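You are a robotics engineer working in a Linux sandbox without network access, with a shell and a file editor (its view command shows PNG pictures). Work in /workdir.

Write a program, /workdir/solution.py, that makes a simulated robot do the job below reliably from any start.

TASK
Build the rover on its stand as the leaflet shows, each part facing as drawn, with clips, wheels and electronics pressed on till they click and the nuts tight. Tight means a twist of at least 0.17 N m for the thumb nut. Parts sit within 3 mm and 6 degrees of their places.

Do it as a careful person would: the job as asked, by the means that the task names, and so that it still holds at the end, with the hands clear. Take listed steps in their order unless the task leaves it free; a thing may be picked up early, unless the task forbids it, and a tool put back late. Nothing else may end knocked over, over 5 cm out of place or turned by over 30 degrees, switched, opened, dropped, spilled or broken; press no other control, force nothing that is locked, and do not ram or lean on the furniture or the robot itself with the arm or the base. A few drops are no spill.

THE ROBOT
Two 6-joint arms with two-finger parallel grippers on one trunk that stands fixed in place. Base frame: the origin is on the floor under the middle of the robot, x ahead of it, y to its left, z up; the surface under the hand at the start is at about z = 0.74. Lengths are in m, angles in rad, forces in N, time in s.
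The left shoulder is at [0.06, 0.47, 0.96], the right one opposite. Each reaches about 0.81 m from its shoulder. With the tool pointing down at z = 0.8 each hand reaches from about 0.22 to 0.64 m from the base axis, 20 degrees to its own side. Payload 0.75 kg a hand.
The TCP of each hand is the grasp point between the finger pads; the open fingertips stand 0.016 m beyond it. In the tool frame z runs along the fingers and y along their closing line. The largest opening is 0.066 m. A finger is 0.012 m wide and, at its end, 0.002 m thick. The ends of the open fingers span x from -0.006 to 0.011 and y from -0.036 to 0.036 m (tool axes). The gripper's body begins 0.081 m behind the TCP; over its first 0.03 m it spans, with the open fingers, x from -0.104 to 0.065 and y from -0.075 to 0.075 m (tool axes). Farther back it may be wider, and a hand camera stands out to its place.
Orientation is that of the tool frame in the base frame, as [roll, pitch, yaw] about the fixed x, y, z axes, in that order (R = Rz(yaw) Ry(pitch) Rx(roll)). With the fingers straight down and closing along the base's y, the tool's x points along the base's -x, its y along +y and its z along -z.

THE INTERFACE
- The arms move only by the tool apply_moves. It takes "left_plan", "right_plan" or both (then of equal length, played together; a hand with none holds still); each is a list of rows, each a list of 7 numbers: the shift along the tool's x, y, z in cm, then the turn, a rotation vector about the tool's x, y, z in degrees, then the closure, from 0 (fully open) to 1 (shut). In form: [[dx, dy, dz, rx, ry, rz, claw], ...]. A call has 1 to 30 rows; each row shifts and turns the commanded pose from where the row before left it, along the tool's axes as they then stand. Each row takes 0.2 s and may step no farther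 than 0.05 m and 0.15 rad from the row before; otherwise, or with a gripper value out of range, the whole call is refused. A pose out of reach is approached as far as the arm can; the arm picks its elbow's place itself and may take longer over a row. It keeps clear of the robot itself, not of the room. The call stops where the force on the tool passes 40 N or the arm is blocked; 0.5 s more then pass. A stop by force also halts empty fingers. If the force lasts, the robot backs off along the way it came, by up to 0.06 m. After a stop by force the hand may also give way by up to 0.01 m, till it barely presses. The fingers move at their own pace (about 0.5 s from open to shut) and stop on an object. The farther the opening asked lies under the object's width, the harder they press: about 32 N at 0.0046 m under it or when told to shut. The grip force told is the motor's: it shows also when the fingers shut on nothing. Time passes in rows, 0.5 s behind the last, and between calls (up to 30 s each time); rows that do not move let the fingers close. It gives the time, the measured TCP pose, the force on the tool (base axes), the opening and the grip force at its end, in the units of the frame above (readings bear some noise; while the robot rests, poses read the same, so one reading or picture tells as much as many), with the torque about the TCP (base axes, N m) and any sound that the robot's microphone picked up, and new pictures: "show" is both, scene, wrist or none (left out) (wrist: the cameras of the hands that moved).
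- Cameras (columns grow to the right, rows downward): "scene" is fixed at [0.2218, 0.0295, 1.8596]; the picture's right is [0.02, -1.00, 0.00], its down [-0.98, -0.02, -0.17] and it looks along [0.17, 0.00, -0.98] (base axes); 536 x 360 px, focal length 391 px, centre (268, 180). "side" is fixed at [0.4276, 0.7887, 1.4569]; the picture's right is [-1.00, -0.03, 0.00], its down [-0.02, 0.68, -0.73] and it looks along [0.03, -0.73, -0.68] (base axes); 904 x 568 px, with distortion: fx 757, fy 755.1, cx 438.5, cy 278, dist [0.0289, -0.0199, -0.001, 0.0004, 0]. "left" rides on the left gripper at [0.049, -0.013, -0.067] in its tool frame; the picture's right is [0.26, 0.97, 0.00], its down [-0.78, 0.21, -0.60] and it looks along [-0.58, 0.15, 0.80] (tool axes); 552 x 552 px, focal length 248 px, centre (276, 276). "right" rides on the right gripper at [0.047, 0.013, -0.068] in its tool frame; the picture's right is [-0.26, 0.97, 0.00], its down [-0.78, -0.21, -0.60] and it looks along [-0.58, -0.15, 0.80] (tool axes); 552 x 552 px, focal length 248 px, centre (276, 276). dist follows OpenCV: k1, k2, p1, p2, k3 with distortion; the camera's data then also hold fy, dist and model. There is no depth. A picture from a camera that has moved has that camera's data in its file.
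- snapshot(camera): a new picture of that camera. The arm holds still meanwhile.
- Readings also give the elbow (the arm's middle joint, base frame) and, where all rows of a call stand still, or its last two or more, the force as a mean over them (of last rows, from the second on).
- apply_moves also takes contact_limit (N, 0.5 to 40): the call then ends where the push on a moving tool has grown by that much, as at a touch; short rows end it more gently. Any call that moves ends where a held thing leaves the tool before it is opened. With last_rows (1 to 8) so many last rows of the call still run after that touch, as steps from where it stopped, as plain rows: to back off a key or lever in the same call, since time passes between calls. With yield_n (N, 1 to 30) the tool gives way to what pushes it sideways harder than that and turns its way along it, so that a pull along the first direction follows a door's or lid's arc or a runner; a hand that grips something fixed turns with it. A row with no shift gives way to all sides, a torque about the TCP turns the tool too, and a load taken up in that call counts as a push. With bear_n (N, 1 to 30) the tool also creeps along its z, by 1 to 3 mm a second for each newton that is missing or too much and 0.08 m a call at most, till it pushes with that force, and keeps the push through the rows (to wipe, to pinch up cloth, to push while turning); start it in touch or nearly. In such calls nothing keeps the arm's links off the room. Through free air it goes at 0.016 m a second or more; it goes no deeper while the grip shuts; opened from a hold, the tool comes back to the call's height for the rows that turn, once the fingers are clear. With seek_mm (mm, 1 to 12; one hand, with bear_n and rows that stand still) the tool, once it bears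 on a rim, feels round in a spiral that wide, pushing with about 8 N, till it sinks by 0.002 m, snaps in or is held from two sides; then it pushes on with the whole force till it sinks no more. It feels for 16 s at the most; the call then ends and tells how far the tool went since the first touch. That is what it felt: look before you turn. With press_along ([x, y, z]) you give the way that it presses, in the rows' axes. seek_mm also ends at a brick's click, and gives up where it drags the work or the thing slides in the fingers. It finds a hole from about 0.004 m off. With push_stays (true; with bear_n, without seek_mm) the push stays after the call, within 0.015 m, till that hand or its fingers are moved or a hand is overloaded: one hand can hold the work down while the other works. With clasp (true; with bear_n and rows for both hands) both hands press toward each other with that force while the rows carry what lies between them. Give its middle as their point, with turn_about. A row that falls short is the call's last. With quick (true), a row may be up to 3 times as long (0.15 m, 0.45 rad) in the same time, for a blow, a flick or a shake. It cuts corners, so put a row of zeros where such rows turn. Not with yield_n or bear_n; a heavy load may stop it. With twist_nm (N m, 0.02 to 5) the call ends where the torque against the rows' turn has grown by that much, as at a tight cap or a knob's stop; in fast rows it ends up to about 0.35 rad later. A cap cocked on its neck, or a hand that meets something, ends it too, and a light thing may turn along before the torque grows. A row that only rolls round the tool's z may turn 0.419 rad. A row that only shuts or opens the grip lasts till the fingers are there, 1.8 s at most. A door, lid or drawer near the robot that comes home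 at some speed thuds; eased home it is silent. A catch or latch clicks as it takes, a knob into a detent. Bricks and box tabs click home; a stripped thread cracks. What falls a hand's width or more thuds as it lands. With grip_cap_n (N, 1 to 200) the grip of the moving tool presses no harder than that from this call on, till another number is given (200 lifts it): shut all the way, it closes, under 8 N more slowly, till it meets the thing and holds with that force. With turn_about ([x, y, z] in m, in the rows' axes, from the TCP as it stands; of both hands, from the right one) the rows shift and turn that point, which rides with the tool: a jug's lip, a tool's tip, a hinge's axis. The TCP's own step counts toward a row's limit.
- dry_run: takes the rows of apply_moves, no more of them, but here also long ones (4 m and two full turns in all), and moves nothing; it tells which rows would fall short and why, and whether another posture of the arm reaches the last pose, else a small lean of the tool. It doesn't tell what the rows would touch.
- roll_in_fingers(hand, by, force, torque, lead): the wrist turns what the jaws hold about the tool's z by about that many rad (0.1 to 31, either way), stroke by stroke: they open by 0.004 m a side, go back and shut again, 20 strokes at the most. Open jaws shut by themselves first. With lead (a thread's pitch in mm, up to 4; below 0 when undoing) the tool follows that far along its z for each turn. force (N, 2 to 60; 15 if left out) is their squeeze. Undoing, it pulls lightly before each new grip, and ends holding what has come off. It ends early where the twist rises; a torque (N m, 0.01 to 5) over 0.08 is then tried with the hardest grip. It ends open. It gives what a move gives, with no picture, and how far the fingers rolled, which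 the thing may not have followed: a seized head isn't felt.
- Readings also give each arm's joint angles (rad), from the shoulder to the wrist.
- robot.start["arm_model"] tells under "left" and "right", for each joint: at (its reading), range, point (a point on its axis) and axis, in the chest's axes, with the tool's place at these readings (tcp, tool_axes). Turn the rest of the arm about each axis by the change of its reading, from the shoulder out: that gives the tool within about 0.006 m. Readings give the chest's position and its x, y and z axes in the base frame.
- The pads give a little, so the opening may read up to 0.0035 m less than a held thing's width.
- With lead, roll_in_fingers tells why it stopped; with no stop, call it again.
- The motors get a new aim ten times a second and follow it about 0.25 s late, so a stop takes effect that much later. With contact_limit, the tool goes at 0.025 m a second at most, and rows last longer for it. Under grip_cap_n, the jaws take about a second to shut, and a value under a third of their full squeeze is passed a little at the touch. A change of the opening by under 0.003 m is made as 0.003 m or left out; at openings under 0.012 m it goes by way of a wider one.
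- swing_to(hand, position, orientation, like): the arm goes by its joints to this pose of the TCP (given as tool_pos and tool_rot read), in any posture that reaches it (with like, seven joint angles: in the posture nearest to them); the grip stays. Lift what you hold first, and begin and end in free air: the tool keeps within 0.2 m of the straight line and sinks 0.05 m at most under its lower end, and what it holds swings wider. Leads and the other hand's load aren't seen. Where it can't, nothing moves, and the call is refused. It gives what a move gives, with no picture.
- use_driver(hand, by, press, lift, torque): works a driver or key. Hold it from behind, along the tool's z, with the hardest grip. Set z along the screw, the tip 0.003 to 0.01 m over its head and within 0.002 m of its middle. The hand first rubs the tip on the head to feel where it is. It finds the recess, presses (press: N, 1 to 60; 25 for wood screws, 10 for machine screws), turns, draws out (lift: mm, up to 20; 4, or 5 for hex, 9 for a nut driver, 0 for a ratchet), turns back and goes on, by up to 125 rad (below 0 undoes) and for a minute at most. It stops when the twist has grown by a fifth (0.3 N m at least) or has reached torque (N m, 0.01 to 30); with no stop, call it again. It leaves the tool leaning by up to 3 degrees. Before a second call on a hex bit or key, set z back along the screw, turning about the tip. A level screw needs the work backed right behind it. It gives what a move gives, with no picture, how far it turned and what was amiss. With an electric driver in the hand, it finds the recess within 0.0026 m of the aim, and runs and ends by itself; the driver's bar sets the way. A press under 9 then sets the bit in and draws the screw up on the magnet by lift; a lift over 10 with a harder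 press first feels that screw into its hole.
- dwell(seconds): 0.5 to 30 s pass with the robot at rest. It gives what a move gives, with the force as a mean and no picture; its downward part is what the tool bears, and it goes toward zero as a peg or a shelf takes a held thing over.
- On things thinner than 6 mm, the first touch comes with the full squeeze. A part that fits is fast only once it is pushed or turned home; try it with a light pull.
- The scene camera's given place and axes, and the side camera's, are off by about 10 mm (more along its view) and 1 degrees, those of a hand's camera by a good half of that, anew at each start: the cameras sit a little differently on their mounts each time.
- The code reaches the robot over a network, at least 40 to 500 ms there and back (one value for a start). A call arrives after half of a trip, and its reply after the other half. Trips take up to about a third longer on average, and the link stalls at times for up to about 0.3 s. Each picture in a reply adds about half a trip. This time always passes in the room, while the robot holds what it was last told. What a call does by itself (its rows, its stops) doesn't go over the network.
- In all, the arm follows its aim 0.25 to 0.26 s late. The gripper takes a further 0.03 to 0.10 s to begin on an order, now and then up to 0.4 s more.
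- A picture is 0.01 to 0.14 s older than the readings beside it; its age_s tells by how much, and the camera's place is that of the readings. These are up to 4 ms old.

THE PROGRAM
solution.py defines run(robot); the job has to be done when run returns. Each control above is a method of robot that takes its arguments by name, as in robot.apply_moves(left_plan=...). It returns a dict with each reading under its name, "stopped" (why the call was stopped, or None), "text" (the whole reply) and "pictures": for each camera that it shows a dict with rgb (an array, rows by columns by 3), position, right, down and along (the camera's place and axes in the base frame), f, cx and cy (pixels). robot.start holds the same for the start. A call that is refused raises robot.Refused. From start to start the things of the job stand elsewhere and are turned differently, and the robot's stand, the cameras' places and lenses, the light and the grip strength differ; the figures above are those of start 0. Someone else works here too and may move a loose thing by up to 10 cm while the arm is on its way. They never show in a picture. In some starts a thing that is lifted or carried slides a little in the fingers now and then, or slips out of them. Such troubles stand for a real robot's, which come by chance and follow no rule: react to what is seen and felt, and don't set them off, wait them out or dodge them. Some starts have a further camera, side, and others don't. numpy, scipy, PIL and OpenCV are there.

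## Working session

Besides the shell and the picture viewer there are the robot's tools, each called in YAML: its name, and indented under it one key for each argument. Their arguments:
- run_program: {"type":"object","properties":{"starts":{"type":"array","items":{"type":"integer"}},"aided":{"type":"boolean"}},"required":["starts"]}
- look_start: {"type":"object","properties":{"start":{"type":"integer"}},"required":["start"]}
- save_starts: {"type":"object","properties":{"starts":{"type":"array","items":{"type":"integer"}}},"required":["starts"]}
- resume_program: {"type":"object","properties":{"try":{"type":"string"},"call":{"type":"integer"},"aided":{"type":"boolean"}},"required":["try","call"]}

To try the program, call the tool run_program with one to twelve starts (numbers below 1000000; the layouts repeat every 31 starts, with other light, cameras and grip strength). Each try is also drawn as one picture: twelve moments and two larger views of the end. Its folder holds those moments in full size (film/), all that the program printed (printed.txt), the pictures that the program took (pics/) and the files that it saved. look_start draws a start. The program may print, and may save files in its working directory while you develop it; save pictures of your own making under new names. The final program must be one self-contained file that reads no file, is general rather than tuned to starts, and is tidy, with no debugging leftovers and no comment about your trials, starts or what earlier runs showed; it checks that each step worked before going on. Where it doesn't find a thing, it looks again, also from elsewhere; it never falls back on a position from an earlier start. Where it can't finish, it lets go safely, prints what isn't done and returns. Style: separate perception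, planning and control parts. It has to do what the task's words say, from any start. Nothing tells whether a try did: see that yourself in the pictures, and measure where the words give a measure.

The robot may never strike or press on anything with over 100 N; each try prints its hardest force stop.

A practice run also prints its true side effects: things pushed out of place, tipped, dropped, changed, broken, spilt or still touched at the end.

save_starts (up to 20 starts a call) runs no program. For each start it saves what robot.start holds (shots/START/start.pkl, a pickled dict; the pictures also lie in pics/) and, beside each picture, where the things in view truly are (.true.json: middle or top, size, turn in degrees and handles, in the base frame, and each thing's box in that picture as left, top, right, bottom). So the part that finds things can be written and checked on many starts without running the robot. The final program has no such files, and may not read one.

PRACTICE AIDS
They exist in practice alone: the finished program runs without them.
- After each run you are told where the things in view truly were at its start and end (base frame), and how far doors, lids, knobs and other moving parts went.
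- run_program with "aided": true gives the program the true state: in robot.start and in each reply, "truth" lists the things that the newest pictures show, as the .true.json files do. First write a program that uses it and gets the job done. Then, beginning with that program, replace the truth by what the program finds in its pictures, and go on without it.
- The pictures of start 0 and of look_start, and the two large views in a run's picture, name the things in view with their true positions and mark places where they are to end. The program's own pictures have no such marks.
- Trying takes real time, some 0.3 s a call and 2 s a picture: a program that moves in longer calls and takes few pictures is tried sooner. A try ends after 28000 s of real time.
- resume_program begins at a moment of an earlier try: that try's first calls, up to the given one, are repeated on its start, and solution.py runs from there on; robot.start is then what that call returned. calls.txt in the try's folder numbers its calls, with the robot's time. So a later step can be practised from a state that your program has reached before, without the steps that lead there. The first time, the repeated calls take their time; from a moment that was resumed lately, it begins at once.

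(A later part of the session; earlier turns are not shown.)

```bash
cd /workdir && cat src/f_transfer.py src/g_control.py
```

```text
# ======================================================================================
# Planning: grasps, and chains of transfers that bring a part to its seat
# ======================================================================================

STROKE_STEP = 8 * DEG


class Grasp:
    """One way to pinch a kind of part; T is the tool's pose in the part's frame."""

    def __init__(self, T, width, cost):
        self.T, self.width, self.cost = T, width, cost
        self.opening = min(OPENING, round(width + 11))


@functools.lru_cache(maxsize=None)
def grasps_of(kind, pinches=None):
    grasps, itself = [], Thing(kind.body, np.eye(4))
    for (middle, axis, width, cost), sign, step in itertools.product(pinches or kind.pinches, SIDES, range(72)):
        y, z = sign * np.array(axis), rot(step * 5 * DEG * np.array(axis)) @ np.roll(axis, 1)
        R = np.c_[np.cross(y, z), y, z]
        grasp = Grasp(pose(middle - R @ PAD, R), width, cost)
        if kind is WHEEL and z[2] > -0.6 or kind.axle is EZ and sign < 0:
            continue
        if (clearance(Thing(gripper_shape("left", grasp.opening), grasp.T), itself) > 0.6
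                and clearance(Thing(gripper_shape("left", round(width)), grasp.T), itself) > -0.8):
            grasps.append(grasp)
    return grasps


class Stop:
    """A pose in which a part is taken up or put down: on the table, or in a seat on a host at a known pose.

    becomes: the stop into which a part sinks when it is let go here.
    """

    def __init__(self, T, seat=None, twists=(0,), becomes=None):
        self.T, self.seat, self.twists, self.becomes = T if seat is None else T @ seat.T, seat, twists, becomes or self
        self.way = -EZ if seat is None else T[:3, :3] @ seat.way
        self.out = -self.way * (25 if seat is None else seat.depth + 5)

    def poses(self, kind):
        """The part's poses that will do here, and their costs. Closing fingers may twist a loose part a little."""
        poses = [spin(angle * EZ, apply(self.T, kind.shape.centre)) @ self.T @ kind.symmetries for angle in self.twists]
        return np.vstack(poses), np.repeat(np.abs(self.twists) * 15, len(kind.symmetries))


def stop_of(part):
    """The stop at which a part is now."""
    if part.seat:
        return Stop(part.T @ inv(part.seat.T), part.seat)
    return Stop(part.T, None, np.arange(-2, 3) * 7 * DEG if part.kind.axle is None else (0,))


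def parking_spots(kind, obstacles, table, shoulders):
    """Roomy places on the table: some that both arms reach, and some that suit each one."""
    cell, corner = 5.0, np.array([150.0, -750.0])
    free = np.zeros((300, 150), np.uint8)

    def paint(points, value):
        cv2.fillConvexPoly(free, cv2.convexHull(np.rint((points[:, :2] - corner) / cell).astype(np.int32)), value)

    paint(table, 1)
    inside = cv2.distanceTransform(free, cv2.DIST_L2, 5) * cell
    free[:] = 1
    for thing in obstacles:
        paint(apply(thing.T, thing.shape.corners), 0)
    room = np.minimum(cv2.distanceTransform(free, cv2.DIST_L2, 5) * cell, np.where(inside > 0, inside + 25, 0))
    spots = np.moveaxis(np.mgrid[:300, :150][::-1], 0, -1) * cell + corner
    reach = np.linalg.norm(spots[..., None, :] - np.array(shoulders)[:, :2], axis=-1)
    least = np.sort(kind.shape.high - kind.shape.low)[1] / 2 + 8
    worth = np.where(room > least, np.minimum(room - kind.shape.radius, 35), -np.inf)
    chosen = []
    for awkward, count in ((reach.max(-1) - 540, 4), (np.abs(reach[..., 0] - 430) - 60, 3), (np.abs(reach[..., 1] - 430) - 60, 3)):
        score = worth - 0.4 * np.maximum(awkward, 0) - 0.02 * np.abs(spots[..., 1])
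        for _ in range(count):
            best = np.unravel_index(score.argmax(), score.shape)
            if np.isfinite(score[best]):
                chosen.append(spots[best])
                score = np.where(np.linalg.norm(spots - spots[best], axis=-1) < 45, -np.inf, score)
    return chosen


def parking_stops(kind, spots):
    stops = []
    for spot, (number, rest) in itertools.product(spots, enumerate(kind.rests)):
        for T in kind.headings(rest, 18):
            stops.append(Stop(placed(T, *spot, 0)))
            if number in kind.leans:
                stops.append(Stop(kind.grounded(stops[-1].T @ spin(kind.leans[number], kind.shape.centre)), becomes=stops[-1]))
    return stops


class Visit:
    """A hand at a stop: with which grasp, in which tool pose, and which loose parts are in its way."""

    def __init__(self, stop, arm, grasp, T, blockers):
        self.stop, self.arm, self.grasp, self.T, self.blockers = stop, arm, grasp, T, blockers

    def space(self, kind):
        """What the hand and the part take up there."""
        return [Thing(gripper_shape(self.arm.hand, self.grasp.opening), self.T), Thing(kind.body, self.stop.T)]


class Transfers:
    """Searches for the cheapest chain of transfers, testing for collisions only what seems worth it.

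    Stops come in the order: start, parking stops, goals. A hold is an arm with a grasp.
    """

    TRANSFER, BLOCKER, UNTESTED = 3.0, 7.0, 0.3

    def __init__(self, kind, holds, start, parking, goals, room, keep_out):
        self.kind, self.holds, self.room, self.keep_out = kind, holds, room, keep_out
        self.stops, self.goals = [start] + parking + goals, len(goals)
        self.becomes = np.array([self.stops.index(stop.becomes) for stop in self.stops])
        self.grips = np.array([grasp.T for _, grasp in holds])
        self.cost = [self.estimate(stop) + self.UNTESTED for stop in self.stops]
        self.edges, self.tested, self.fits = np.array([cost.min(0) for cost in self.cost]), {}, {}
        self.prices = np.array([grasp.cost for _, grasp in holds]) + self.TRANSFER

    def estimate(self, stop):
        """The cost of each symmetry and hold at a stop, as far as reach and the table decide it."""
        poses, extra = stop.poses(self.kind)
        tools = poses[:, None] @ self.grips
        cost = np.full(tools.shape[:2], np.inf, np.float32)
        for arm in {arm for arm, _ in self.holds}:
            chosen = (tools[..., 2, 2] < -0.4) & (np.abs(tools[..., 2, 1]) < 0.3) & [a is arm for a, _ in self.holds]
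            T = tools[chosen]
            raised = T.copy()
            raised[:, :3, 3] += stop.out + 8 * EZ
            q, above = arm.chain.solve(T), arm.chain.solve(raised)
            bulk = np.vstack([solid.corners for solid in gripper_shape(arm.hand, 30).solids[4:]])
            height = (T[:, 2, :3] @ bulk.T).min(1, initial=np.inf) + T[:, 2, 3] - TABLE_Z
            sight = unit(PAD - arm.calibration.mount()[:3, 3])
            own = (arm.chain.strain(q) + arm.chain.strain(above) / 2 + 1.5 * (1 + T[:, 2, 2]) + 10 * T[:, 2, 1] ** 2
                   + (0.2 if stop.seat is None else 0.6) * (1 - (T[:, 2, :3] @ sight) ** 2))
            for failed in stop.seat.failures if stop.seat else ():
                own = own + 2 * np.exp(-3 * ((T[:, :3, :3] - failed[:3, :3]) ** 2).sum((1, 2)))
            cost[chosen] = np.where((height > 6) & (np.abs(q - above).max(1) < 0.8), own, np.inf)
        return cost + extra[:, None]

    def toll(self, things, least, room):
        """The cost of tight room around things, and the loose parts that touch them. At worst they may graze the stand."""
        cost, blockers = 0.0, set()
        for thing in things:
            for obstacle, distance in room.within(thing, 8):
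                if distance >= least:
                    cost = max(cost, 1.5 * ((8 - distance) / 8) ** 2)
                elif obstacle.part is not None and obstacle.part.loose():
                    blockers.add(obstacle.part)
                elif obstacle.part is not None and obstacle.part.kind is STAND and distance > least - 4.5:
                    cost = max(cost, 6 + least - distance)
                else:
                    return np.inf, set()
        return cost + self.BLOCKER * len(blockers), blockers

    def test(self, number, symmetry, hold):
        stop, (arm, grasp) = self.stops[number], self.holds[hold]
        if number not in self.fits:
            parked = [Thing(self.kind.body, stop.T)] if 0 < number < len(self.stops) - self.goals else []
            self.fits[number] = self.toll(parked, 5, self.room)
            self.cost[number] += self.fits[number][0] + self.toll(parked, 8, self.keep_out)[0]
            self.edges[number] = self.cost[number].min(0)
            return
        T, shape = stop.poses(self.kind)[0][symmetry] @ grasp.T, gripper_shape(arm.hand, grasp.opening)
        height = height_over_table(Thing(shape, T))
        cost, blockers = np.inf, set()
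        if height > 0.7:
            cost, blockers = self.toll([Thing(shape, pose(rise * EZ) @ T) for rise in (0, 18, 45)], 1.0, self.room)
        self.cost[number][symmetry, hold] += cost + 0.3 * max(0.0, 3 - height) - self.UNTESTED
        self.edges[number, hold] = self.cost[number][:, hold].min()
        self.tested[number, symmetry, hold] = Visit(stop, arm, grasp, T, blockers | self.fits[number][1])

    def cheapest(self, in_hand, fewest):
        """The cost and the stop and hold of each visit of the best chain by the costs known so far."""
        reached, rounds, best = np.r_[0, np.full(len(self.stops) - 1, np.inf)], [], (np.inf, [])
        for count in range(1, 5):
            taking = reached[:, None] + self.edges[self.becomes]
            if in_hand and count == 1:
                taking[0] = np.r_[0, np.full(len(self.holds) - 1, np.inf)]
            origin = taking.argmin(0)
            putting = taking.min(0) + self.prices + self.edges
            rounds.append((origin, putting.argmin(1)))
            reached = putting.min(1)
            stop = len(self.stops) - self.goals + reached[-self.goals:].argmin()
            if count >= fewest and reached[stop] < best[0]:
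                best = (reached[stop], [])
                for origins, holds in rounds[::-1]:
                    hold = holds[stop]
                    best[1][:0] = [(self.becomes[origins[hold]], hold), (stop, hold)]
                    stop = origins[hold]
            reached[0] = reached[-self.goals:] = np.inf
            if reached.min() + self.TRANSFER > best[0]:
                break
        return best

    def search(self, in_hand=False, fewest=1):
        """The cost and the visits of the best chain. in_hand: the first hold has the part already."""
        for _ in range(2500):
            cost, chain = self.cheapest(in_hand, fewest)
            keys = [(stop, self.cost[stop][:, hold].argmin(), hold) for stop, hold in chain[in_hand:]]
            open_keys = [key for key in keys if key not in self.tested]
            if not open_keys:
                return cost, [self.tested[key] for key in keys]
            for key in open_keys:
                self.test(*key)
        return np.inf, []


def plan_pinch(arms, part, obstacles, pinches=None):
    """The cost and the visits for pinching a part where it is, among these obstacles."""
    holds = [(arm, grasp) for arm in arms for grasp in grasps_of(part.kind, pinches)]
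    stop, room = stop_of(part), Room(obstacles)
    return Transfers(part.kind, holds, stop, [], [stop], room, room).search()


def plan_fetch(world, arms, part):
    """The visits for catching a part across its middle at any heading, with the fingers clear of it till they shut."""
    spot = Part(SPOT, pose([*part.middle()[:2], max(part.middle()[2], TABLE_Z + 8)]))
    return plan_pinch(arms, spot, world.obstacles(part) + [Thing(part.body, part.T)])[1]


def plan_transfers(world, arms, part, goals, holder=None, aside=False, keep_out=()):
    """The visits that bring a part to one of the goals. holder: the arm that has it; aside: by way of the table."""
    holds = [(arm, grasp) for arm in arms for grasp in grasps_of(part.kind)]
    if holder:
        holds.insert(0, (holder, Grasp(inv(part.T), part.width, 0)))
    obstacles, keep_out = world.obstacles(part), [*world.unsafe(), *keep_out]
    start, rooms = Stop(np.eye(4)) if holder else stop_of(part), (Room(obstacles), Room(keep_out))
    cost, visits = (np.inf, []) if aside else Transfers(part.kind, holds, start, [], goals, *rooms).search(bool(holder))
    if cost > 2 * Transfers.TRANSFER + 1:
        shoulders = [arm.chain.shoulder for arm in arms]
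        spots = parking_spots(part.kind, obstacles + keep_out, world.table, shoulders)
        search = Transfers(part.kind, holds, start, parking_stops(part.kind, spots), goals, *rooms)
        cost, visits = search.search(bool(holder), 1 + aside)
        if cost > 3 * Transfers.TRANSFER + 10:
            fixed = [thing for thing in obstacles if thing.part is None or not thing.part.loose()]
            spots += parking_spots(part.kind, fixed + keep_out, world.table, shoulders)[:4]
            search = Transfers(part.kind, holds, start, parking_stops(part.kind, spots), goals, *rooms)
            cost, visits = search.search(bool(holder), 1 + aside)
    note("plan", part.kind.name, round(float(cost), 1), *[f"| {v.arm.hand[0]} w{v.grasp.width:.0f} {v.stop.T[:3, 3].round()} tilt {angle_between(v.T[:3, 2], -EZ) / DEG:.0f} {[b.kind.name for b in v.blockers] or ''}" for v in visits])  #D
    return cost, visits


def plan_unloading(world, arm):
    """A tool pose in which a load, however it hangs in the fingers, is just over a free place; or None."""
    obstacles, tool = world.obstacles(), arm.tool()
    router = Router(arm.chain, arm.bodies(), Room(obstacles))
    spots = parking_spots(arm.held.kind, obstacles + world.unsafe(), world.table, [arm.chain.shoulder] * 2)
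    for spot, yaw in itertools.product(spots, (0, 30, -30, 60, -60, 90, -90, 135, -135, 180)):
        T = spin(yaw * DEG * EZ) @ tool
        height = min(height_over_table(Thing(body.shape, T @ body.T)) for body in arm.bodies())
        T = pose([*spot - apply(T @ arm.held.T, arm.held.shape.centre)[:2], 2 - height]) @ T
        q = arm.chain.solve(np.array([T, pose(20 * EZ) @ T]))
        if arm.chain.allows(q).all() and router.margin(q, 1) >= 1:
            return T
    return None


def plan_stroke(world, arms, nut):
    """The arm and its tool's poses, a step of turning apart and in the nut's frame, for the best stroke to screw it on."""
    room, best = Room(world.obstacles(nut)), (np.inf, None, None)
    for arm, grasp in itertools.product(arms, grasps_of(NUT)):
        if grasp.T[2, 2] > -0.45 or grasp.cost:
            continue
        tools = np.array([spin(-k * STROKE_STEP * EZ) @ pose(EZ) @ grasp.T for k in range(70)])
        q = arm.chain.solve(nut.T @ tools)
        strain = np.maximum(arm.chain.strain(q), arm.chain.strain(arm.chain.solve(pose(30 * EZ) @ nut.T @ tools)))

        @functools.lru_cache(maxsize=None)
        def clear(k, opening, rise):
            return room.around(Thing(gripper_shape(arm.hand, opening), pose(rise * EZ) @ nut.T @ tools[k]), 1.5) >= 1.5

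        windows = [(5 / (j - i) ** 0.7 + strain[i:j + 1].mean() + 0.2 * strain[i:j + 1].max() + 1 + grasp.T[2, 2], i, j)
                   for i in range(45) for j in range(i + 3, i + 26) if np.abs(np.diff(q[i:j + 1], axis=0)).max() < 0.4]
        for cost, i, j in sorted(windows):
            if cost >= best[0]:
                break
            if all(clear(k % 45, 24, -1) and clear(k % 45, 32, 9) for k in range(i, j + 1)) and clear(i, 32, -1):
                best = (cost, arm, tools[i:j + 1])
    note("stroke", round(best[0], 2), best[1] and (best[1].hand, len(best[2]), round(angle_between(best[2][0][:3, 2], -EZ) / DEG)))  #D
    return best[1:]


# ======================================================================================
# Control: one arm
# ======================================================================================

class Trouble(Exception):
    """A step did not go as planned."""


class Arm:
    """Moves one arm by its joints, allowing for their give and friction. Poses and postures are true ones."""

    STIFFNESS = np.array([45.0, 250, 230, 12, 115, 12])
    SAG = np.array([0, 2.85, 2.0, 0, 4.0, 0]) / 1000
    FRICTION = np.array([2.0, 3.5, 3.0, 1.0, 1.0, 2.0]) / 1000
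    LOAD_FRICTION = np.array([0, 1.35, 0.2, 0, 0, 0]) / 1000
    DEADBAND = np.array([0.25, 0.5, 0.5, 1.0, 1.0, 2.0]) / 1000

    def __init__(self, robot, hand):
        self.robot, self.hand, side = robot, hand, 1 if hand == "left" else -1
        self.signs = np.array([-side, 1, 1, -side, 1, -side])
        self.chain = Chain((60, 470 * side, 960))
        self.home = np.array([0.35 * side, -0.5, 2.2, 0, 1.4, 0])
        self.closure, self.bias, self.held, self.sounds = 0.0, np.eye(4), None, ""
        self.read(robot.start)
        mount = inv(self.chain.tool(self.reading)) @ Picture(robot.start["pictures"][hand]).T
        self.calibration = Calibration(self.chain, mount)
        self.restart(self.reading, True)

    def restart(self, command, lost):
        """Takes a posture for the robot's own aim. lost: whether that is only a guess."""
        self.aim, self.command, self.told, self.lost = self.reading, command, self.chain.tool(command), lost

    def read(self, reply):
        """Takes over a reply's readings; the tool's pose sharpens the joint angles."""
        q = np.array(reply[self.hand + "_joint angles"])[[0, 1, 3, 4, 5, 6]] * self.signs
        told = pose(np.array(reply[self.hand + "_tool_pos"]) * 1000,
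                    Rotation.from_euler("xyz", reply[self.hand + "_tool_rot"]).as_matrix())
        origins, axes, _, T = self.chain.links(q)
        weights = np.repeat([1 / 0.08, 1 / 0.001], 3)
        slope = carried_along(T[:3, 3], origins, axes).T * weights[:, None]
        self.reading = q + np.linalg.solve(slope.T @ slope + np.eye(6) / 0.001 ** 2, slope.T @ (gap(T, told) * weights))
        self.opening = reply[self.hand + "_width"] * 1000
        self.force = np.array(reply.get(self.hand + "_mean force") or reply[self.hand + "_ft_force"])
        self.reply, self.sounds = reply, self.sounds + str(reply.get("heard") or "")
        if reply.get('heard'): note('HEARD', reply['heard'])  #D

    def posture(self):
        return self.calibration.true(self.reading)

    def tool(self):
        return self.chain.tool(self.posture())

    def clicked(self):
        """Whether the last thing heard was a part snapping in, and not one popping off."""
        return self.sounds.rfind("snap") > self.sounds.rfind("pop")

    def gripping(self):
        """Whether the fingers are shut on something."""
        return self.closure == 1 and self.opening > 2.5

    def lead(self, q, way):
        """How far the command has to lie beyond a posture that is reached in this direction."""
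        torque = self.chain.links(q)[2]
        drag = way * (self.FRICTION + self.LOAD_FRICTION * np.abs(torque))
        return drag - self.SAG * torque

    def swing(self, command):
        """Sets the robot's own aim outright. Only in free air."""
        T = self.chain.tool(command)
        self.read(self.robot.swing_to(hand=self.hand, position=(T[:3, 3] / 1000).tolist(),
                                      orientation=Rotation.from_matrix(T[:3, :3]).as_euler("xyz").tolist(),
                                      like=np.insert(command * self.signs, 2, 0).tolist()))
        self.restart(command, False)

    def spaced(self, commands):
        """Commanded postures, with more between them where a row would be too long."""
        spaced, last = [], self.command
        for command in commands:
            for count in itertools.count(1):
                postures = last + (command - last) * np.linspace(0, 1, count + 1)[:, None]
                poses = self.chain.tool(postures)
                steps = np.array([gap(np.eye(4), inv(a) @ b) for a, b in zip(poses, poses[1:])])
                if np.linalg.norm(steps[:, :3], axis=1).max() < 48 and np.linalg.norm(steps[:, 3:], axis=1).max() < 0.145:
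                    break
            spaced, last = spaced + list(postures[1:]), command
        return spaced

    def row(self, command):
        """The next row, toward a commanded posture. Rows count to two decimals; the rest goes into later ones."""
        step = gap(np.eye(4), inv(self.told) @ self.chain.tool(command))
        shift, turn = np.round(step[:3] / 10, 2), np.round(step[3:] / DEG, 2)
        self.command, self.told = command, self.told @ pose(shift * 10, rot(turn * DEG))
        return [float(value) for value in (*shift, *turn, self.closure)]

    def send(self, commands, **options):
        """Plays commanded postures. Returns False if the robot stopped or fell short."""
        commands = self.spaced(commands)
        while commands:
            count = 30 if len(commands) > 34 else len(commands) if len(commands) <= 30 else len(commands) - 5
            rows, commands = [self.row(command) for command in commands[:count]], commands[count:]
            reply = self.robot.apply_moves(**{self.hand + "_plan": rows}, **({} if commands else options))
            self.read(reply)
            if reply["stopped"] or "out of reach" in reply["text"] or "would meet" in reply["text"]:
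                note("STOPPED", self.hand, reply["stopped"] or reply["text"][:300].replace("\n", " "))  #D
                self.restart(self.reading + self.lead(self.reading, 0) / 2, True)
                return False
        return True

    def follow(self, path, still=0, push=None, **options):
        """Goes through postures, a row for each. push: a force (N) at the fingertips that swells meanwhile, then ends."""
        command, commands = self.command, []
        for goal in self.calibration.reading(np.array(path)):
            way = np.where(np.abs(goal - self.aim) > self.DEADBAND, np.sign(goal - self.aim), 0)
            self.aim = np.where(way, goal, self.aim)
            low, high = self.aim + self.lead(self.aim, -1), self.aim + self.lead(self.aim, 1)
            command = np.where(way < 0, low, np.where(way > 0, high, np.clip(command, low, high)))
            commands.append(command)
        if push is not None:
            origins, axes, _, T = self.chain.links(self.aim)
            torque = carried_along(apply(T, FINGERTIP), origins, axes)[:, :3] @ push / 1000
            shares = np.r_[0, 0.35, 0.7, np.ones(len(commands) + 3), 0.5, 0]
            commands = list(commands + [command] * 8 + np.outer(shares, torque / self.STIFFNESS))
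        return self.send(commands + commands[-1:] * still, **options)

    def paced(self, leg, speed):
        """Postures along a leg, a row apart, that start and end gently. Speed: mm a row."""
        leg = np.array(leg)
        fine = np.vstack([leg[:1]] + [sweep(a, b, 40)[1:] for a, b in zip(leg, leg[1:])])
        poses = self.chain.tool(fine)
        steps = np.array([gap(a, b) for a, b in zip(poses, poses[1:])])
        lengths = np.maximum(np.linalg.norm(steps[:, :3], axis=1) / speed, np.linalg.norm(steps[:, 3:], axis=1) / 0.14)
        marks = np.r_[0, np.cumsum(np.maximum(lengths, np.abs(np.diff(fine, axis=0)).max(1) / 0.2) + 1e-9)]
        count = int(np.ceil(marks[-1] + 1.5))
        pace = np.minimum(1, 0.25 + 0.4 * np.minimum(np.arange(count), np.arange(count)[::-1]))
        at = np.cumsum(pace) / pace.sum() * marks[-1]
        return [np.array([np.interp(mark, marks, column) for column in fine.T]) for mark in at]

    def travel(self, legs, **options):
        if self.lost:
            with contextlib.suppress(self.robot.Refused):
                self.swing(self.reading + self.lead(self.reading, 0))
        self.bias = np.eye(4)
        return self.follow([q for leg in legs for q in self.paced(leg, 40)], **options)

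    def glide(self, *poses, step=4.0, turn=0.05, still=2, **options):
        """Moves the tool straight from one nearby pose to the next, by about a step a row."""
        if not self.follow(self.line(poses, step, turn), still, **options):
            raise Trouble("the arm was stopped")

    def wind(self, poses, twist_nm):
        """Turns the tool through nearby poses. Returns whether the twist rose by so much that it ended there."""
        if self.follow(self.line(poses, 4.0, 0.15), twist_nm=twist_nm):
            return False
        if "torque grew" not in str(self.reply["stopped"]):
            raise Trouble("the arm was stopped")
        self.relax()
        return True

    def line(self, poses, step, turn):
        first = self.calibration.true(self.aim)
        stops, path = [self.chain.tool(first)] + [self.bias @ T for T in poses], []
        for start, end in zip(stops, stops[1:]):
            miss = gap(start, end)
            count = int(max(norm(miss[:3]) / step, norm(miss[3:]) / turn)) + 1
            path += [blend(start, end, share) for share in np.linspace(0, 1, count + 1)[1:]]
        q = self.chain.solve(np.array(path))
        q[:, [3, 5]] = np.unwrap(np.vstack([first, q])[:, [3, 5]], axis=0)[1:]
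        return np.clip(q, self.chain.LOW - 0.01, self.chain.HIGH + 0.01)

    def learn(self, point):
        """Allows from now on for how far the tool, at one of its points, fell short of its aim."""
        wanted = inv(self.bias) @ self.chain.tool(self.calibration.true(self.aim)) @ pose(point)
        miss = gap(self.tool() @ pose(point), wanted)
        self.bias = twist(miss * np.repeat([0.65, 0.5], 3), wanted[:3, 3]) @ self.bias

    def close_in(self, T, point, way, distances, **options):
        """Nears a pose in short steps through free air, each of which corrects the next."""
        for distance in distances:
            self.glide(pose(-way * distance) @ T, **(options if distance == distances[-1] else {}))
            self.learn(point)

    def relax(self):
        """Takes back any push."""
        self.aim = self.reading
        self.send([self.reading + self.lead(self.reading, 0)] * 2)

    def set_opening(self, opening, **options):
        self.closure = float(np.clip(1 - opening / OPENING, 0, 1))
        self.send([self.command] * 2, **options)
        note("opening", opening, round(self.opening, 1), self.reply[self.hand + "_gripper_force"])  #D

    def picture(self):
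        """The picture that came with the last move, or a new one."""
        data = (self.reply.get("pictures") or {}).get(self.hand) if self.reply is not self.robot.start else None
        if data is None:
            self.send([self.command] * 2, show="wrist")
            data = self.reply["pictures"].get(self.hand) or self.robot.snapshot(camera=self.hand)["pictures"][self.hand]
        self.reply = {**self.reply, "pictures": None}
        return WristPicture(data, self.calibration, self.reading, self.opening, self.held is not None)

    def holds(self, kind):
        return self.held is not None and self.held.kind is kind

    def bodies(self):
        """The gripper and its load, in the tool's frame."""
        gripper = Thing(gripper_shape(self.hand, round(self.opening)), np.eye(4))
        return [gripper] + ([Thing(self.held.body, self.held.T)] if self.held else [])
```

```bash
cd /workdir && cat src/b_models.py
```

```text
# ======================================================================================
# Models of the kit. The rover's frame: x across, y to the rear, z up from the chassis plate.
# ======================================================================================

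SIDES = (-1, 1)
POSTS = [(43, 73.5), (-43, 73.5), (38, -71.5), (-38, -71.5)]
STAND_HEIGHT, PLATE = 40.0, 4.0
THREAD_LEAD, THREAD_TURN = 0.8 / (2 * np.pi), 37.0
SEATED_TWIST, TIGHT_TWIST = 0.15, 0.25


def mark(radius, z, at=(0, 0)):
    """The mouth of a hole in a level face."""
    return rod(radius, (z, z + 0.05), at, sides=12), "hole"


def stand_pieces():
    top = STAND_HEIGHT
    pieces = [(box((-27, 27), (-45.5, 74.5), (0, top)), "wood"), (box((-45, 45), (-35.5, 64.5), (0, 3.5)), "white")]
    pieces += [(lathe([(r, top), (r, top + 9.5), (r - 1.4, top + 13)], (0, y), sides=12), "metal")
               for r, y in ((2.4, 2.5), (3.9, 62.5))]
    return pieces + [mark(3.1, 3.5, (37 * k, y)) for k in SIDES for y in (-25.5, 54.5)]


def chassis_pieces():
    pieces = [(slab(52.5, 83.5, 9, (-PLATE, 0)), "blue"), mark(2.3, 0, (0, 2.5)), mark(3.95, 0, (0, 62.5)),
              (rod(8, (-21, -PLATE), (0, -68)), "other")]
    for at in POSTS:
        pieces += [(rod(2.2, (0, 45.6), at, sides=12), "blue"),
                   (lathe([(2.47, 45.6), (2.47, 60.7), (1.5, 62.2)], at, sides=12), "metal")]
    for k in SIDES:
        walls = [((36, 38.6), (-60.1, -14.9), 8.5), ((22.3, 36), (-60.1, -57.5), 8.5), ((22.3, 36), (-17.5, -14.9), 8.5),
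                 ((28.8, 49.3), (-11.9, -9.5), 7.2), ((28.8, 49.3), (61.5, 63.9), 7.2)]
        walls += [(x, y, 7.2) for x in ((26.4, 28.8), (49.3, 51.7)) for y in ((-11.9, 13.6), (31.3, 63.9))]
        pieces += [(box(k * np.array(x), y, (0, height)), "blue") for x, y, height in walls]
    return pieces


def deck_pieces():
    pieces = [(slab(52.5, 83.5, 9, (-PLATE, 0)), "white"), (box((-22, 22), (-13.5, -3.5), (18, 27.6)), "black"),
              (rod(9, (0, 8.4), (0, -37.5)), "black"), mark(4.26, 8.4, (0, -37.5)),
              (box((-10.9, 10.9), (-74.4, -64.4), (0, 9.8)), "black"),
              (box((-6.2, 6.2), (-70.7, -68.1), (9.8, 9.85)), "hole")]
    pieces += [mark(2.9, 0, at) for at in POSTS]
    for k in SIDES:
        pieces += [(box((14 * k, 22 * k), (-13.5, -3.5), (0, 18)), "black")]
        for y in (16.5, 72.5):
            pieces += [(rod(3.5, (0, 4.8), (21 * k, y), sides=12), "metal"),
                       (lathe([(1.5, 4.8), (1.5, 9.4), (0.75, 10.9)], (21 * k, y), sides=8), "metal")]
    return pieces


def battery_pieces():
    return [(slab(35, 19, 4.3, (0, 20.4)), "green"), (box((-25, 25), (-13, 13), (20.4, 20.6)), "white")]


def motor_pieces():
    return [(box((-9.6, 9.6), (-12.8, 34.5), (-11, 11)), "yellow"), (rod(10.1, (-31.2, -12.8), axis="y"), "metal"),
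            (rod(10.1, (-35, -31.2), axis="y"), "black"),
            (lathe([(2.56, 9.6), (2.56, 25), (1.6, 27)], (23.6, 0), "x", 12), "white")]


def clip_pieces():
    depth = (-7.6, 7.6)
    legs = [(np.vstack([box((9.9 * k, 13.3 * k), depth, (-15.2, 4.4)), box((11.1 * k, 13.3 * k), depth, (-17.6,))]), "red")
            for k in SIDES]
    return legs + [(box((-13.3, 13.3), depth, (4.4, 8.4)), "red"), (box((-6, 6), depth, (8.4, 18)), "red")]


def wheel_pieces():
    """The axle lies along x; the spoked side faces +x."""
    return [(lathe([(30.2, -12.7), (32.5, -9.2), (32.5, 9.2), (30.2, 12.7)], axis="x", sides=32), "black"),
            (rod(24.3, (-12.8, 12.8), axis="x", sides=24), "yellow"), (rod(3, (-12.85, -12.8), axis="x"), "hole")]


def spacer_pieces():
    return [(rod(6, (-21, 21)), "metal"), mark(3.2, 21), mark(3.2, -21.05)]


def nut_pieces():
    return [(rod(12, (4, 13), sides=24), "brass"), (rod(7, (0, 4)), "brass"), mark(2.75, 13), mark(2.75, -0.05)]


def board_pieces():
    pieces = [(slab(26.7, 34, 3.3, (0, 1.6)), "green"), (box((-7.1, 7.1), (19.9, 34), (1.6, 12)), "white"),
              (box((-6.9, 6.9), (-8.9, 4.9), (1.6, 2.8)), "hole")]
    for k in SIDES:
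        pieces += [(box((21.5 * k, 26.6 * k), (-22, 22), (1.6, 10.1)), "black")]
        pieces += [mark(1.9, 1.6, (21 * k, y)) for y in (-28, 28)]
    return pieces


def sensor_pieces():
    blade = np.vstack([box((-6, 6), (-1.1, 1.1), (0, -6.5)), box((-5.3, 5.3), (-0.4, 0.4), (-8,))])
    pieces = [(box((-22.5, 22.5), (-0.8, 0.6), (5, 26)), "blue"), (box((-14, 14), (0.6, 1.9), (10, 21)), "black"),
              (box((-8, 8), (-2.1, 2.1), (0, 5)), "black"), (blade, "brass")]
    return pieces + [(rod(8, (-13, -0.8), (12.8 * k, 15.5), "y"), "metal") for k in SIDES]


def beacon_pieces():
    return [(rod(10.65, (0, 9)), "black"), (lathe([(10.25, 9), (10.25, 21), (8.15, 26)]), "orange"),
            (lathe([(2.6, -8), (3.7, -7), (3.7, 0)], sides=12), "black")]


def leaflet_pieces():
    sheet = box((0, 1.5), (-210, 210), (0, 297)) @ rot(30 * DEG * EY).T
    return [(sheet, "white")]


def peg_plate_pieces():
    pegs = [(rod(2, (8, 20), (25 * i, 28 * j), sides=8), "wood") for i in SIDES for j in SIDES]
    return pegs + [(box((-40, 40), (-45, 45), (0, 8)), "wood")]


def deck_rest_pieces():
    bars = [(box((-45, 45), (38 * k, 50 * k), (0, 12)), "wood") for k in SIDES]
    return bars + [(box((-6, 6), (-38, 38), (0, 4.5)), "wood")]


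def socket_block_pieces():
    boxes = [((-45, -11), (-17, 17), (0, 12)), ((-11, 11), (-17, 17), (0, 6)), ((11, 45), (-17, 17), (0, 12)),
             ((11, 45), (-14, -7.5), (12, 18.5))]
    return [(box(*spans), "wood") for spans in boxes]


class Kind:
    """A sort of part: its shape, the ways it can lie and the places where it can be pinched.

    clues: material, least and most area and height over the table of patches that give it away.
    downs: own directions that point down when it lies on the table, the usual ones first.
    pinches: middle, closing direction, width and cost of each pair of faces that the fingers can take.
    axle: its axis, if it is round; halves: axes about which half a turn changes nothing.
    perches: heights of its origin at which it may be found upright on a holder; cradle: the box of the first one.
    leans: by the number of a way to lie, a turn (own axes) with which it may be let go and still sinks into it.
    """

    def __init__(self, name, pieces, clues=(), downs=(-EZ,), pinches=(), axle=None, halves=(), perches=(), cradle=None,
                 leans=()):
        self.name, self.clues, self.pinches, self.axle, self.leans = name, clues, pinches, axle, dict(leans)
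        self.shape, self.body = Shape(pieces, 2.0), Shape([piece for piece in pieces if piece[1] != "hole"], 4.0)
        self.flips = [np.eye(4)] + [spin(np.pi * axis) for axis in halves]
        spins = [np.eye(4)] if axle is None else [spin(k * 15 * DEG * axle) for k in range(24)]
        self.symmetries = np.array([flip @ turn for flip in self.flips for turn in spins])
        self.rests = [self.resting(unit(down)) for down in downs]
        self.perches = [pose((0, 0, TABLE_Z + height)) for height in perches]
        self.cradle = cradle and Shape([(box(*cradle), "wood")], 8)

    def resting(self, down):
        """The pose, over the base's origin, in which it lies on the table on its face in this direction."""
        planes = ConvexHull(self.body.corners).equations
        centre = self.body.centre if self.axle is None else self.axle * (self.axle @ self.body.centre)
        face = planes[np.argmax(planes[:, :3] @ down / -(planes[:, :3] @ centre + planes[:, 3]))]
        R = turn_onto(face[:3], -EZ)
        return pose([*-(R @ centre)[:2], TABLE_Z - face[3]], R)

    def grounded(self, T):
        """A pose raised or lowered till it just touches the table."""
        return pose((0, 0, TABLE_Z - apply(T, self.body.corners)[:, 2].min())) @ T

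    def headings(self, T, count):
        """A level pose turned to so many headings, or to one if that makes no difference."""
        upright = self.axle is not None and abs(T[2, :3] @ self.axle) > 0.9
        return [spin(2 * np.pi * k / count * EZ) @ T for k in range(1 if upright else count)]

    def stances(self):
        """The poses, over the base's origin, in which it may be found."""
        count = int(np.clip(self.shape.radius * 0.7, 18, 60))
        return [T for level in self.perches[:1] + self.rests for T in self.headings(level, count)]

    def nearest(self, T, wanted):
        """Of all poses that look just like T, the one turned most like another."""
        poses = [T @ flip for flip in self.flips]
        if self.axle is not None:
            poses = [pose(P[:3, 3], turn_onto(wanted[:3, :3] @ self.axle, P[:3, :3] @ self.axle) @ wanted[:3, :3])
                     for P in poses]
        return max(poses, key=lambda P: (P[:3, :3] * wanted[:3, :3]).sum())

    def settled(self, T, levels=None):
        """The pose nearest to T in which it lies on the table or a holder, or as in one of the given poses."""
        options = []
        for rest, flip in itertools.product(levels or self.rests + self.perches, self.flips):
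            up = (rest @ flip)[2, :3]
            if self.axle is not None:
                lengthwise = up @ self.axle
                across = unit(T[2, :3] - self.axle * (T[2, :3] @ self.axle) + 1e-9 * EY)
                up = lengthwise * self.axle + np.sqrt(max(0.0, 1 - lengthwise ** 2)) * across
            options.append((norm([rest[2, 3] - T[2, 3], *100 * (up - T[2, :3])]), rest[2, 3], up))
        _, height, up = min(options, key=lambda option: option[0])
        return pose([*T[:2, 3], height], turn_onto(T[:3, :3] @ up, EZ) @ T[:3, :3])


STAND = Kind("stand", stand_pieces())
LEAFLET = Kind("leaflet", leaflet_pieces(), downs=[], perches=[0])
PEG_PLATE = Kind("peg plate", peg_plate_pieces(), [("wood", 2500, 12000, 8)], halves=[EZ])
DECK_REST = Kind("deck rest", deck_rest_pieces(), [("wood", 1200, 6000, 10)], halves=[EZ])
SOCKET_BLOCK = Kind("socket block", socket_block_pieces(), [("wood", 1200, 6000, 10)])
CHASSIS = Kind("chassis", chassis_pieces(), [("blue", 4000, 35000, 25)], perches=[23.7], cradle=((-45, 45), (-55, 75), (0, 18)),
               pinches=[((0, 2, 5), EX, 57.6, 0), ((0, 2, 6.6), EX, 57.6, 0.5)])
DECK = Kind("upper deck", deck_pieces(), [("black", 200, 3000, 25)], perches=[16], cradle=((-45, 45), (-55, 55), (0, 11)),
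            pinches=[((0, -8.5, 22), EY, 10, 0.3), ((0, -8.5, 19), EX, 44, 0)])
BATTERY = Kind("battery", battery_pieces(), [("green", 300, 5500, 15)], halves=[EZ],
               pinches=[((0, 0, 11), EY, 38, 0)] + [((x, 0, 15), EY, 38, 0.03 * abs(x)) for x in (-20, -10, 10, 20)])
MOTOR = Kind("motor", motor_pieces(), [("yellow", 400, 4000, 14)], [-EZ, EZ, -EX],
             [((0, -4, z), EX, 19.2, 0) for z in (-3, 3)] + [((0, -4, 0), EZ, 22, 0.2)])
CLIP = Kind("clip", clip_pieces(), [("red", 120, 2000, 9)], [EY, -EZ, EX], halves=[EZ],
            pinches=[((0, 0, 3), EX, 26.6, 0), ((0, 0, 14), EX, 12, 0.4), ((0, 0, 11), EY, 15.2, 0.2)]
            + [((0, 2 * k, 11.2), EZ, 13.6, 1.5) for k in SIDES])
WHEEL = Kind("wheel", wheel_pieces(), [("black", 650, 8500, 38)], [-EZ, EX, -EX],
             [((0, 0, 20), EX, 25.6, 0), ((0, 0, 26), EX, 25.6, 0.2)], axle=EX, perches=[36], cradle=((-21, 21), (-30, 30), (0, 11)))
SPACER = Kind("spacer", spacer_pieces(), [("hole", 3, 70, 42), ("hole", 3, 70, 50), ("metal", 200, 1000, 7)], [-EZ, EX],
              [((0, 0, 12), EX, 12, 0), ((0, 0, 17), EX, 12, 0.5), ((0, 0, 0), EX, 12, 0.3)], axle=EZ, halves=[EX], perches=[29, 24.7])
NUT = Kind("thumb nut", nut_pieces(), [("hole", 3, 60, 13), ("brass", 100, 1150, 9)], [-EZ, EZ],
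           [((0, 0, 8.5), EX, 24, 0), ((0, 0, 10.3), EX, 24, 0.6)], axle=EZ)
BOARD = Kind("board", board_pieces(), [("green", 500, 7000, 3)],
             pinches=[((0, 0, 7), EX, 53.3, 0), ((0, 0, 8.6), EX, 53.3, 0.3)] + [((0, 14 * k, 8.3), EX, 53.3, 0.7) for k in SIDES])
SENSOR = Kind("sensor", sensor_pieces(), [("blue", 100, 3000, 12)], [-EY, EY, (0, -0.4, 1)],
              [((0, -6, 15.5), EX, 41.6, 0), ((0, -2.5, 15.5), EX, 45, 0.3)]
              + [((17 * k, -2, 15.5), EZ, 21, 2) for k in SIDES], leans={1: -25 * DEG * EX})
BEACON = Kind("beacon", beacon_pieces(), [("orange", 110, 1500, 12)], [EX, EZ], [((0, 0, 11), EX, 20.8, 0)], axle=EZ)
SPOT = Kind("spot", [(rod(1, (-1, 1)), "other")], pinches=[((0, 0, 0), EX, width, width / 50) for width in (25, 38, 55)], axle=EZ)

WHEEL_AND_MOTOR = tuple(((-11.5, 0, z), (1, 0, 0), 55, cost) for z, cost in ((3, 0), (5, 0.3)))
HOLDERS = [PEG_PLATE, SOCKET_BLOCK, DECK_REST]
KIT = {CHASSIS: 1, DECK: 1, WHEEL: 2, BATTERY: 1, MOTOR: 2, BOARD: 1, CLIP: 2, BEACON: 1, SENSOR: 1, NUT: 4, SPACER: 4}


class Seat:
    """A part's place on the rover.

    host: the kind that carries it; T: its pose in the host's frame; way: the direction in which it goes on.
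    depth: how far it goes from the first touch; tips: its points that touch first.
    fix: how it is made fast: "drop", "click", "squeeze" or "screw"; slack: how far short it may be before that.
    lean: the sideways share of a push that keeps the rover from tipping over the stand's edge.
    failures: the tool's poses with which a part would not go in.
    """

    def __init__(self, kind, host, T, depth, tips, fix="drop", slack=2.5, way=-EZ, lean=0):
        self.kind, self.host, self.T, self.depth, self.way, self.lean = kind, host, T, depth, way, lean
        self.tips, self.fix, self.slack, self.failures = np.array(tips, float), fix, slack, []


def assembly_steps():
    """The leaflet's steps, each a list of seats."""
    return [
        [Seat(CHASSIS, STAND, pose((0, 0, STAND_HEIGHT + PLATE)), 13, [(0, 2.5, -PLATE), (0, 62.5, -PLATE)])],
        [Seat(BATTERY, CHASSIS, pose((0, -37.5, 0)), 8.5, box((-33, 33), (-17, 17), (0,)))],
        [Seat(MOTOR, CHASSIS, pose((39.05 * k, 26, 11), rot((k - 1) * np.pi / 2 * EY)), 7.2,
              [(0, -35, -11 * k), (0, 34.5, -11 * k)]) for k in SIDES],
        [Seat(CLIP, CHASSIS, pose((39.05 * k, 22.45, 17.6)), 22, box((-11, 11), (0,), (-17.6,)), "click", 4,
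              lean=-0.3 * k * EX) for k in SIDES],
        [Seat(WHEEL, CHASSIS, pose((67.3 * k, 49.6, 11), rot((k - 1) * np.pi / 2 * EZ)), 11.6, [(-12.8, 0, 0)],
              "squeeze", 5, -k * EX, -0.3 * EZ) for k in SIDES],
        [Seat(SPACER, CHASSIS, pose((*at, 21)), 62.2, [(0, 0, -21)], slack=10) for at in POSTS],
        [Seat(DECK, CHASSIS, pose((0, 0, 46)), 20.2, [(*at, -PLATE) for at in POSTS])],
        [Seat(NUT, CHASSIS, pose((*at, 46)), 16.2, [(0, 0, 0)], "screw", 6) for at in POSTS],
        [Seat(BOARD, DECK, pose((0, 44.5, 4.8)), 6.1, box((-21, 21), (-28, 28), (0,)), "click", 4)],
        [Seat(BEACON, DECK, pose((0, -37.5, 8.4)), 8, [(0, 0, -8)], "click", 4)],
        [Seat(SENSOR, DECK, pose((0, -69.4, 9.8)), 8, box((-6, 6), (0,), (-8,)), "click", 4, lean=0.42 * EY)]]


def rover_shadow(wheels):
    """The space under and around the rover, in the stand's frame, with or without that of its wheels."""
    boxes = [box((-53, 53), (-84, 84), (0, 110))] + [box((-100, 100), (15, 84), (0, 90))] * wheels
    return Shape([(corners, "other") for corners in boxes], 8)
```

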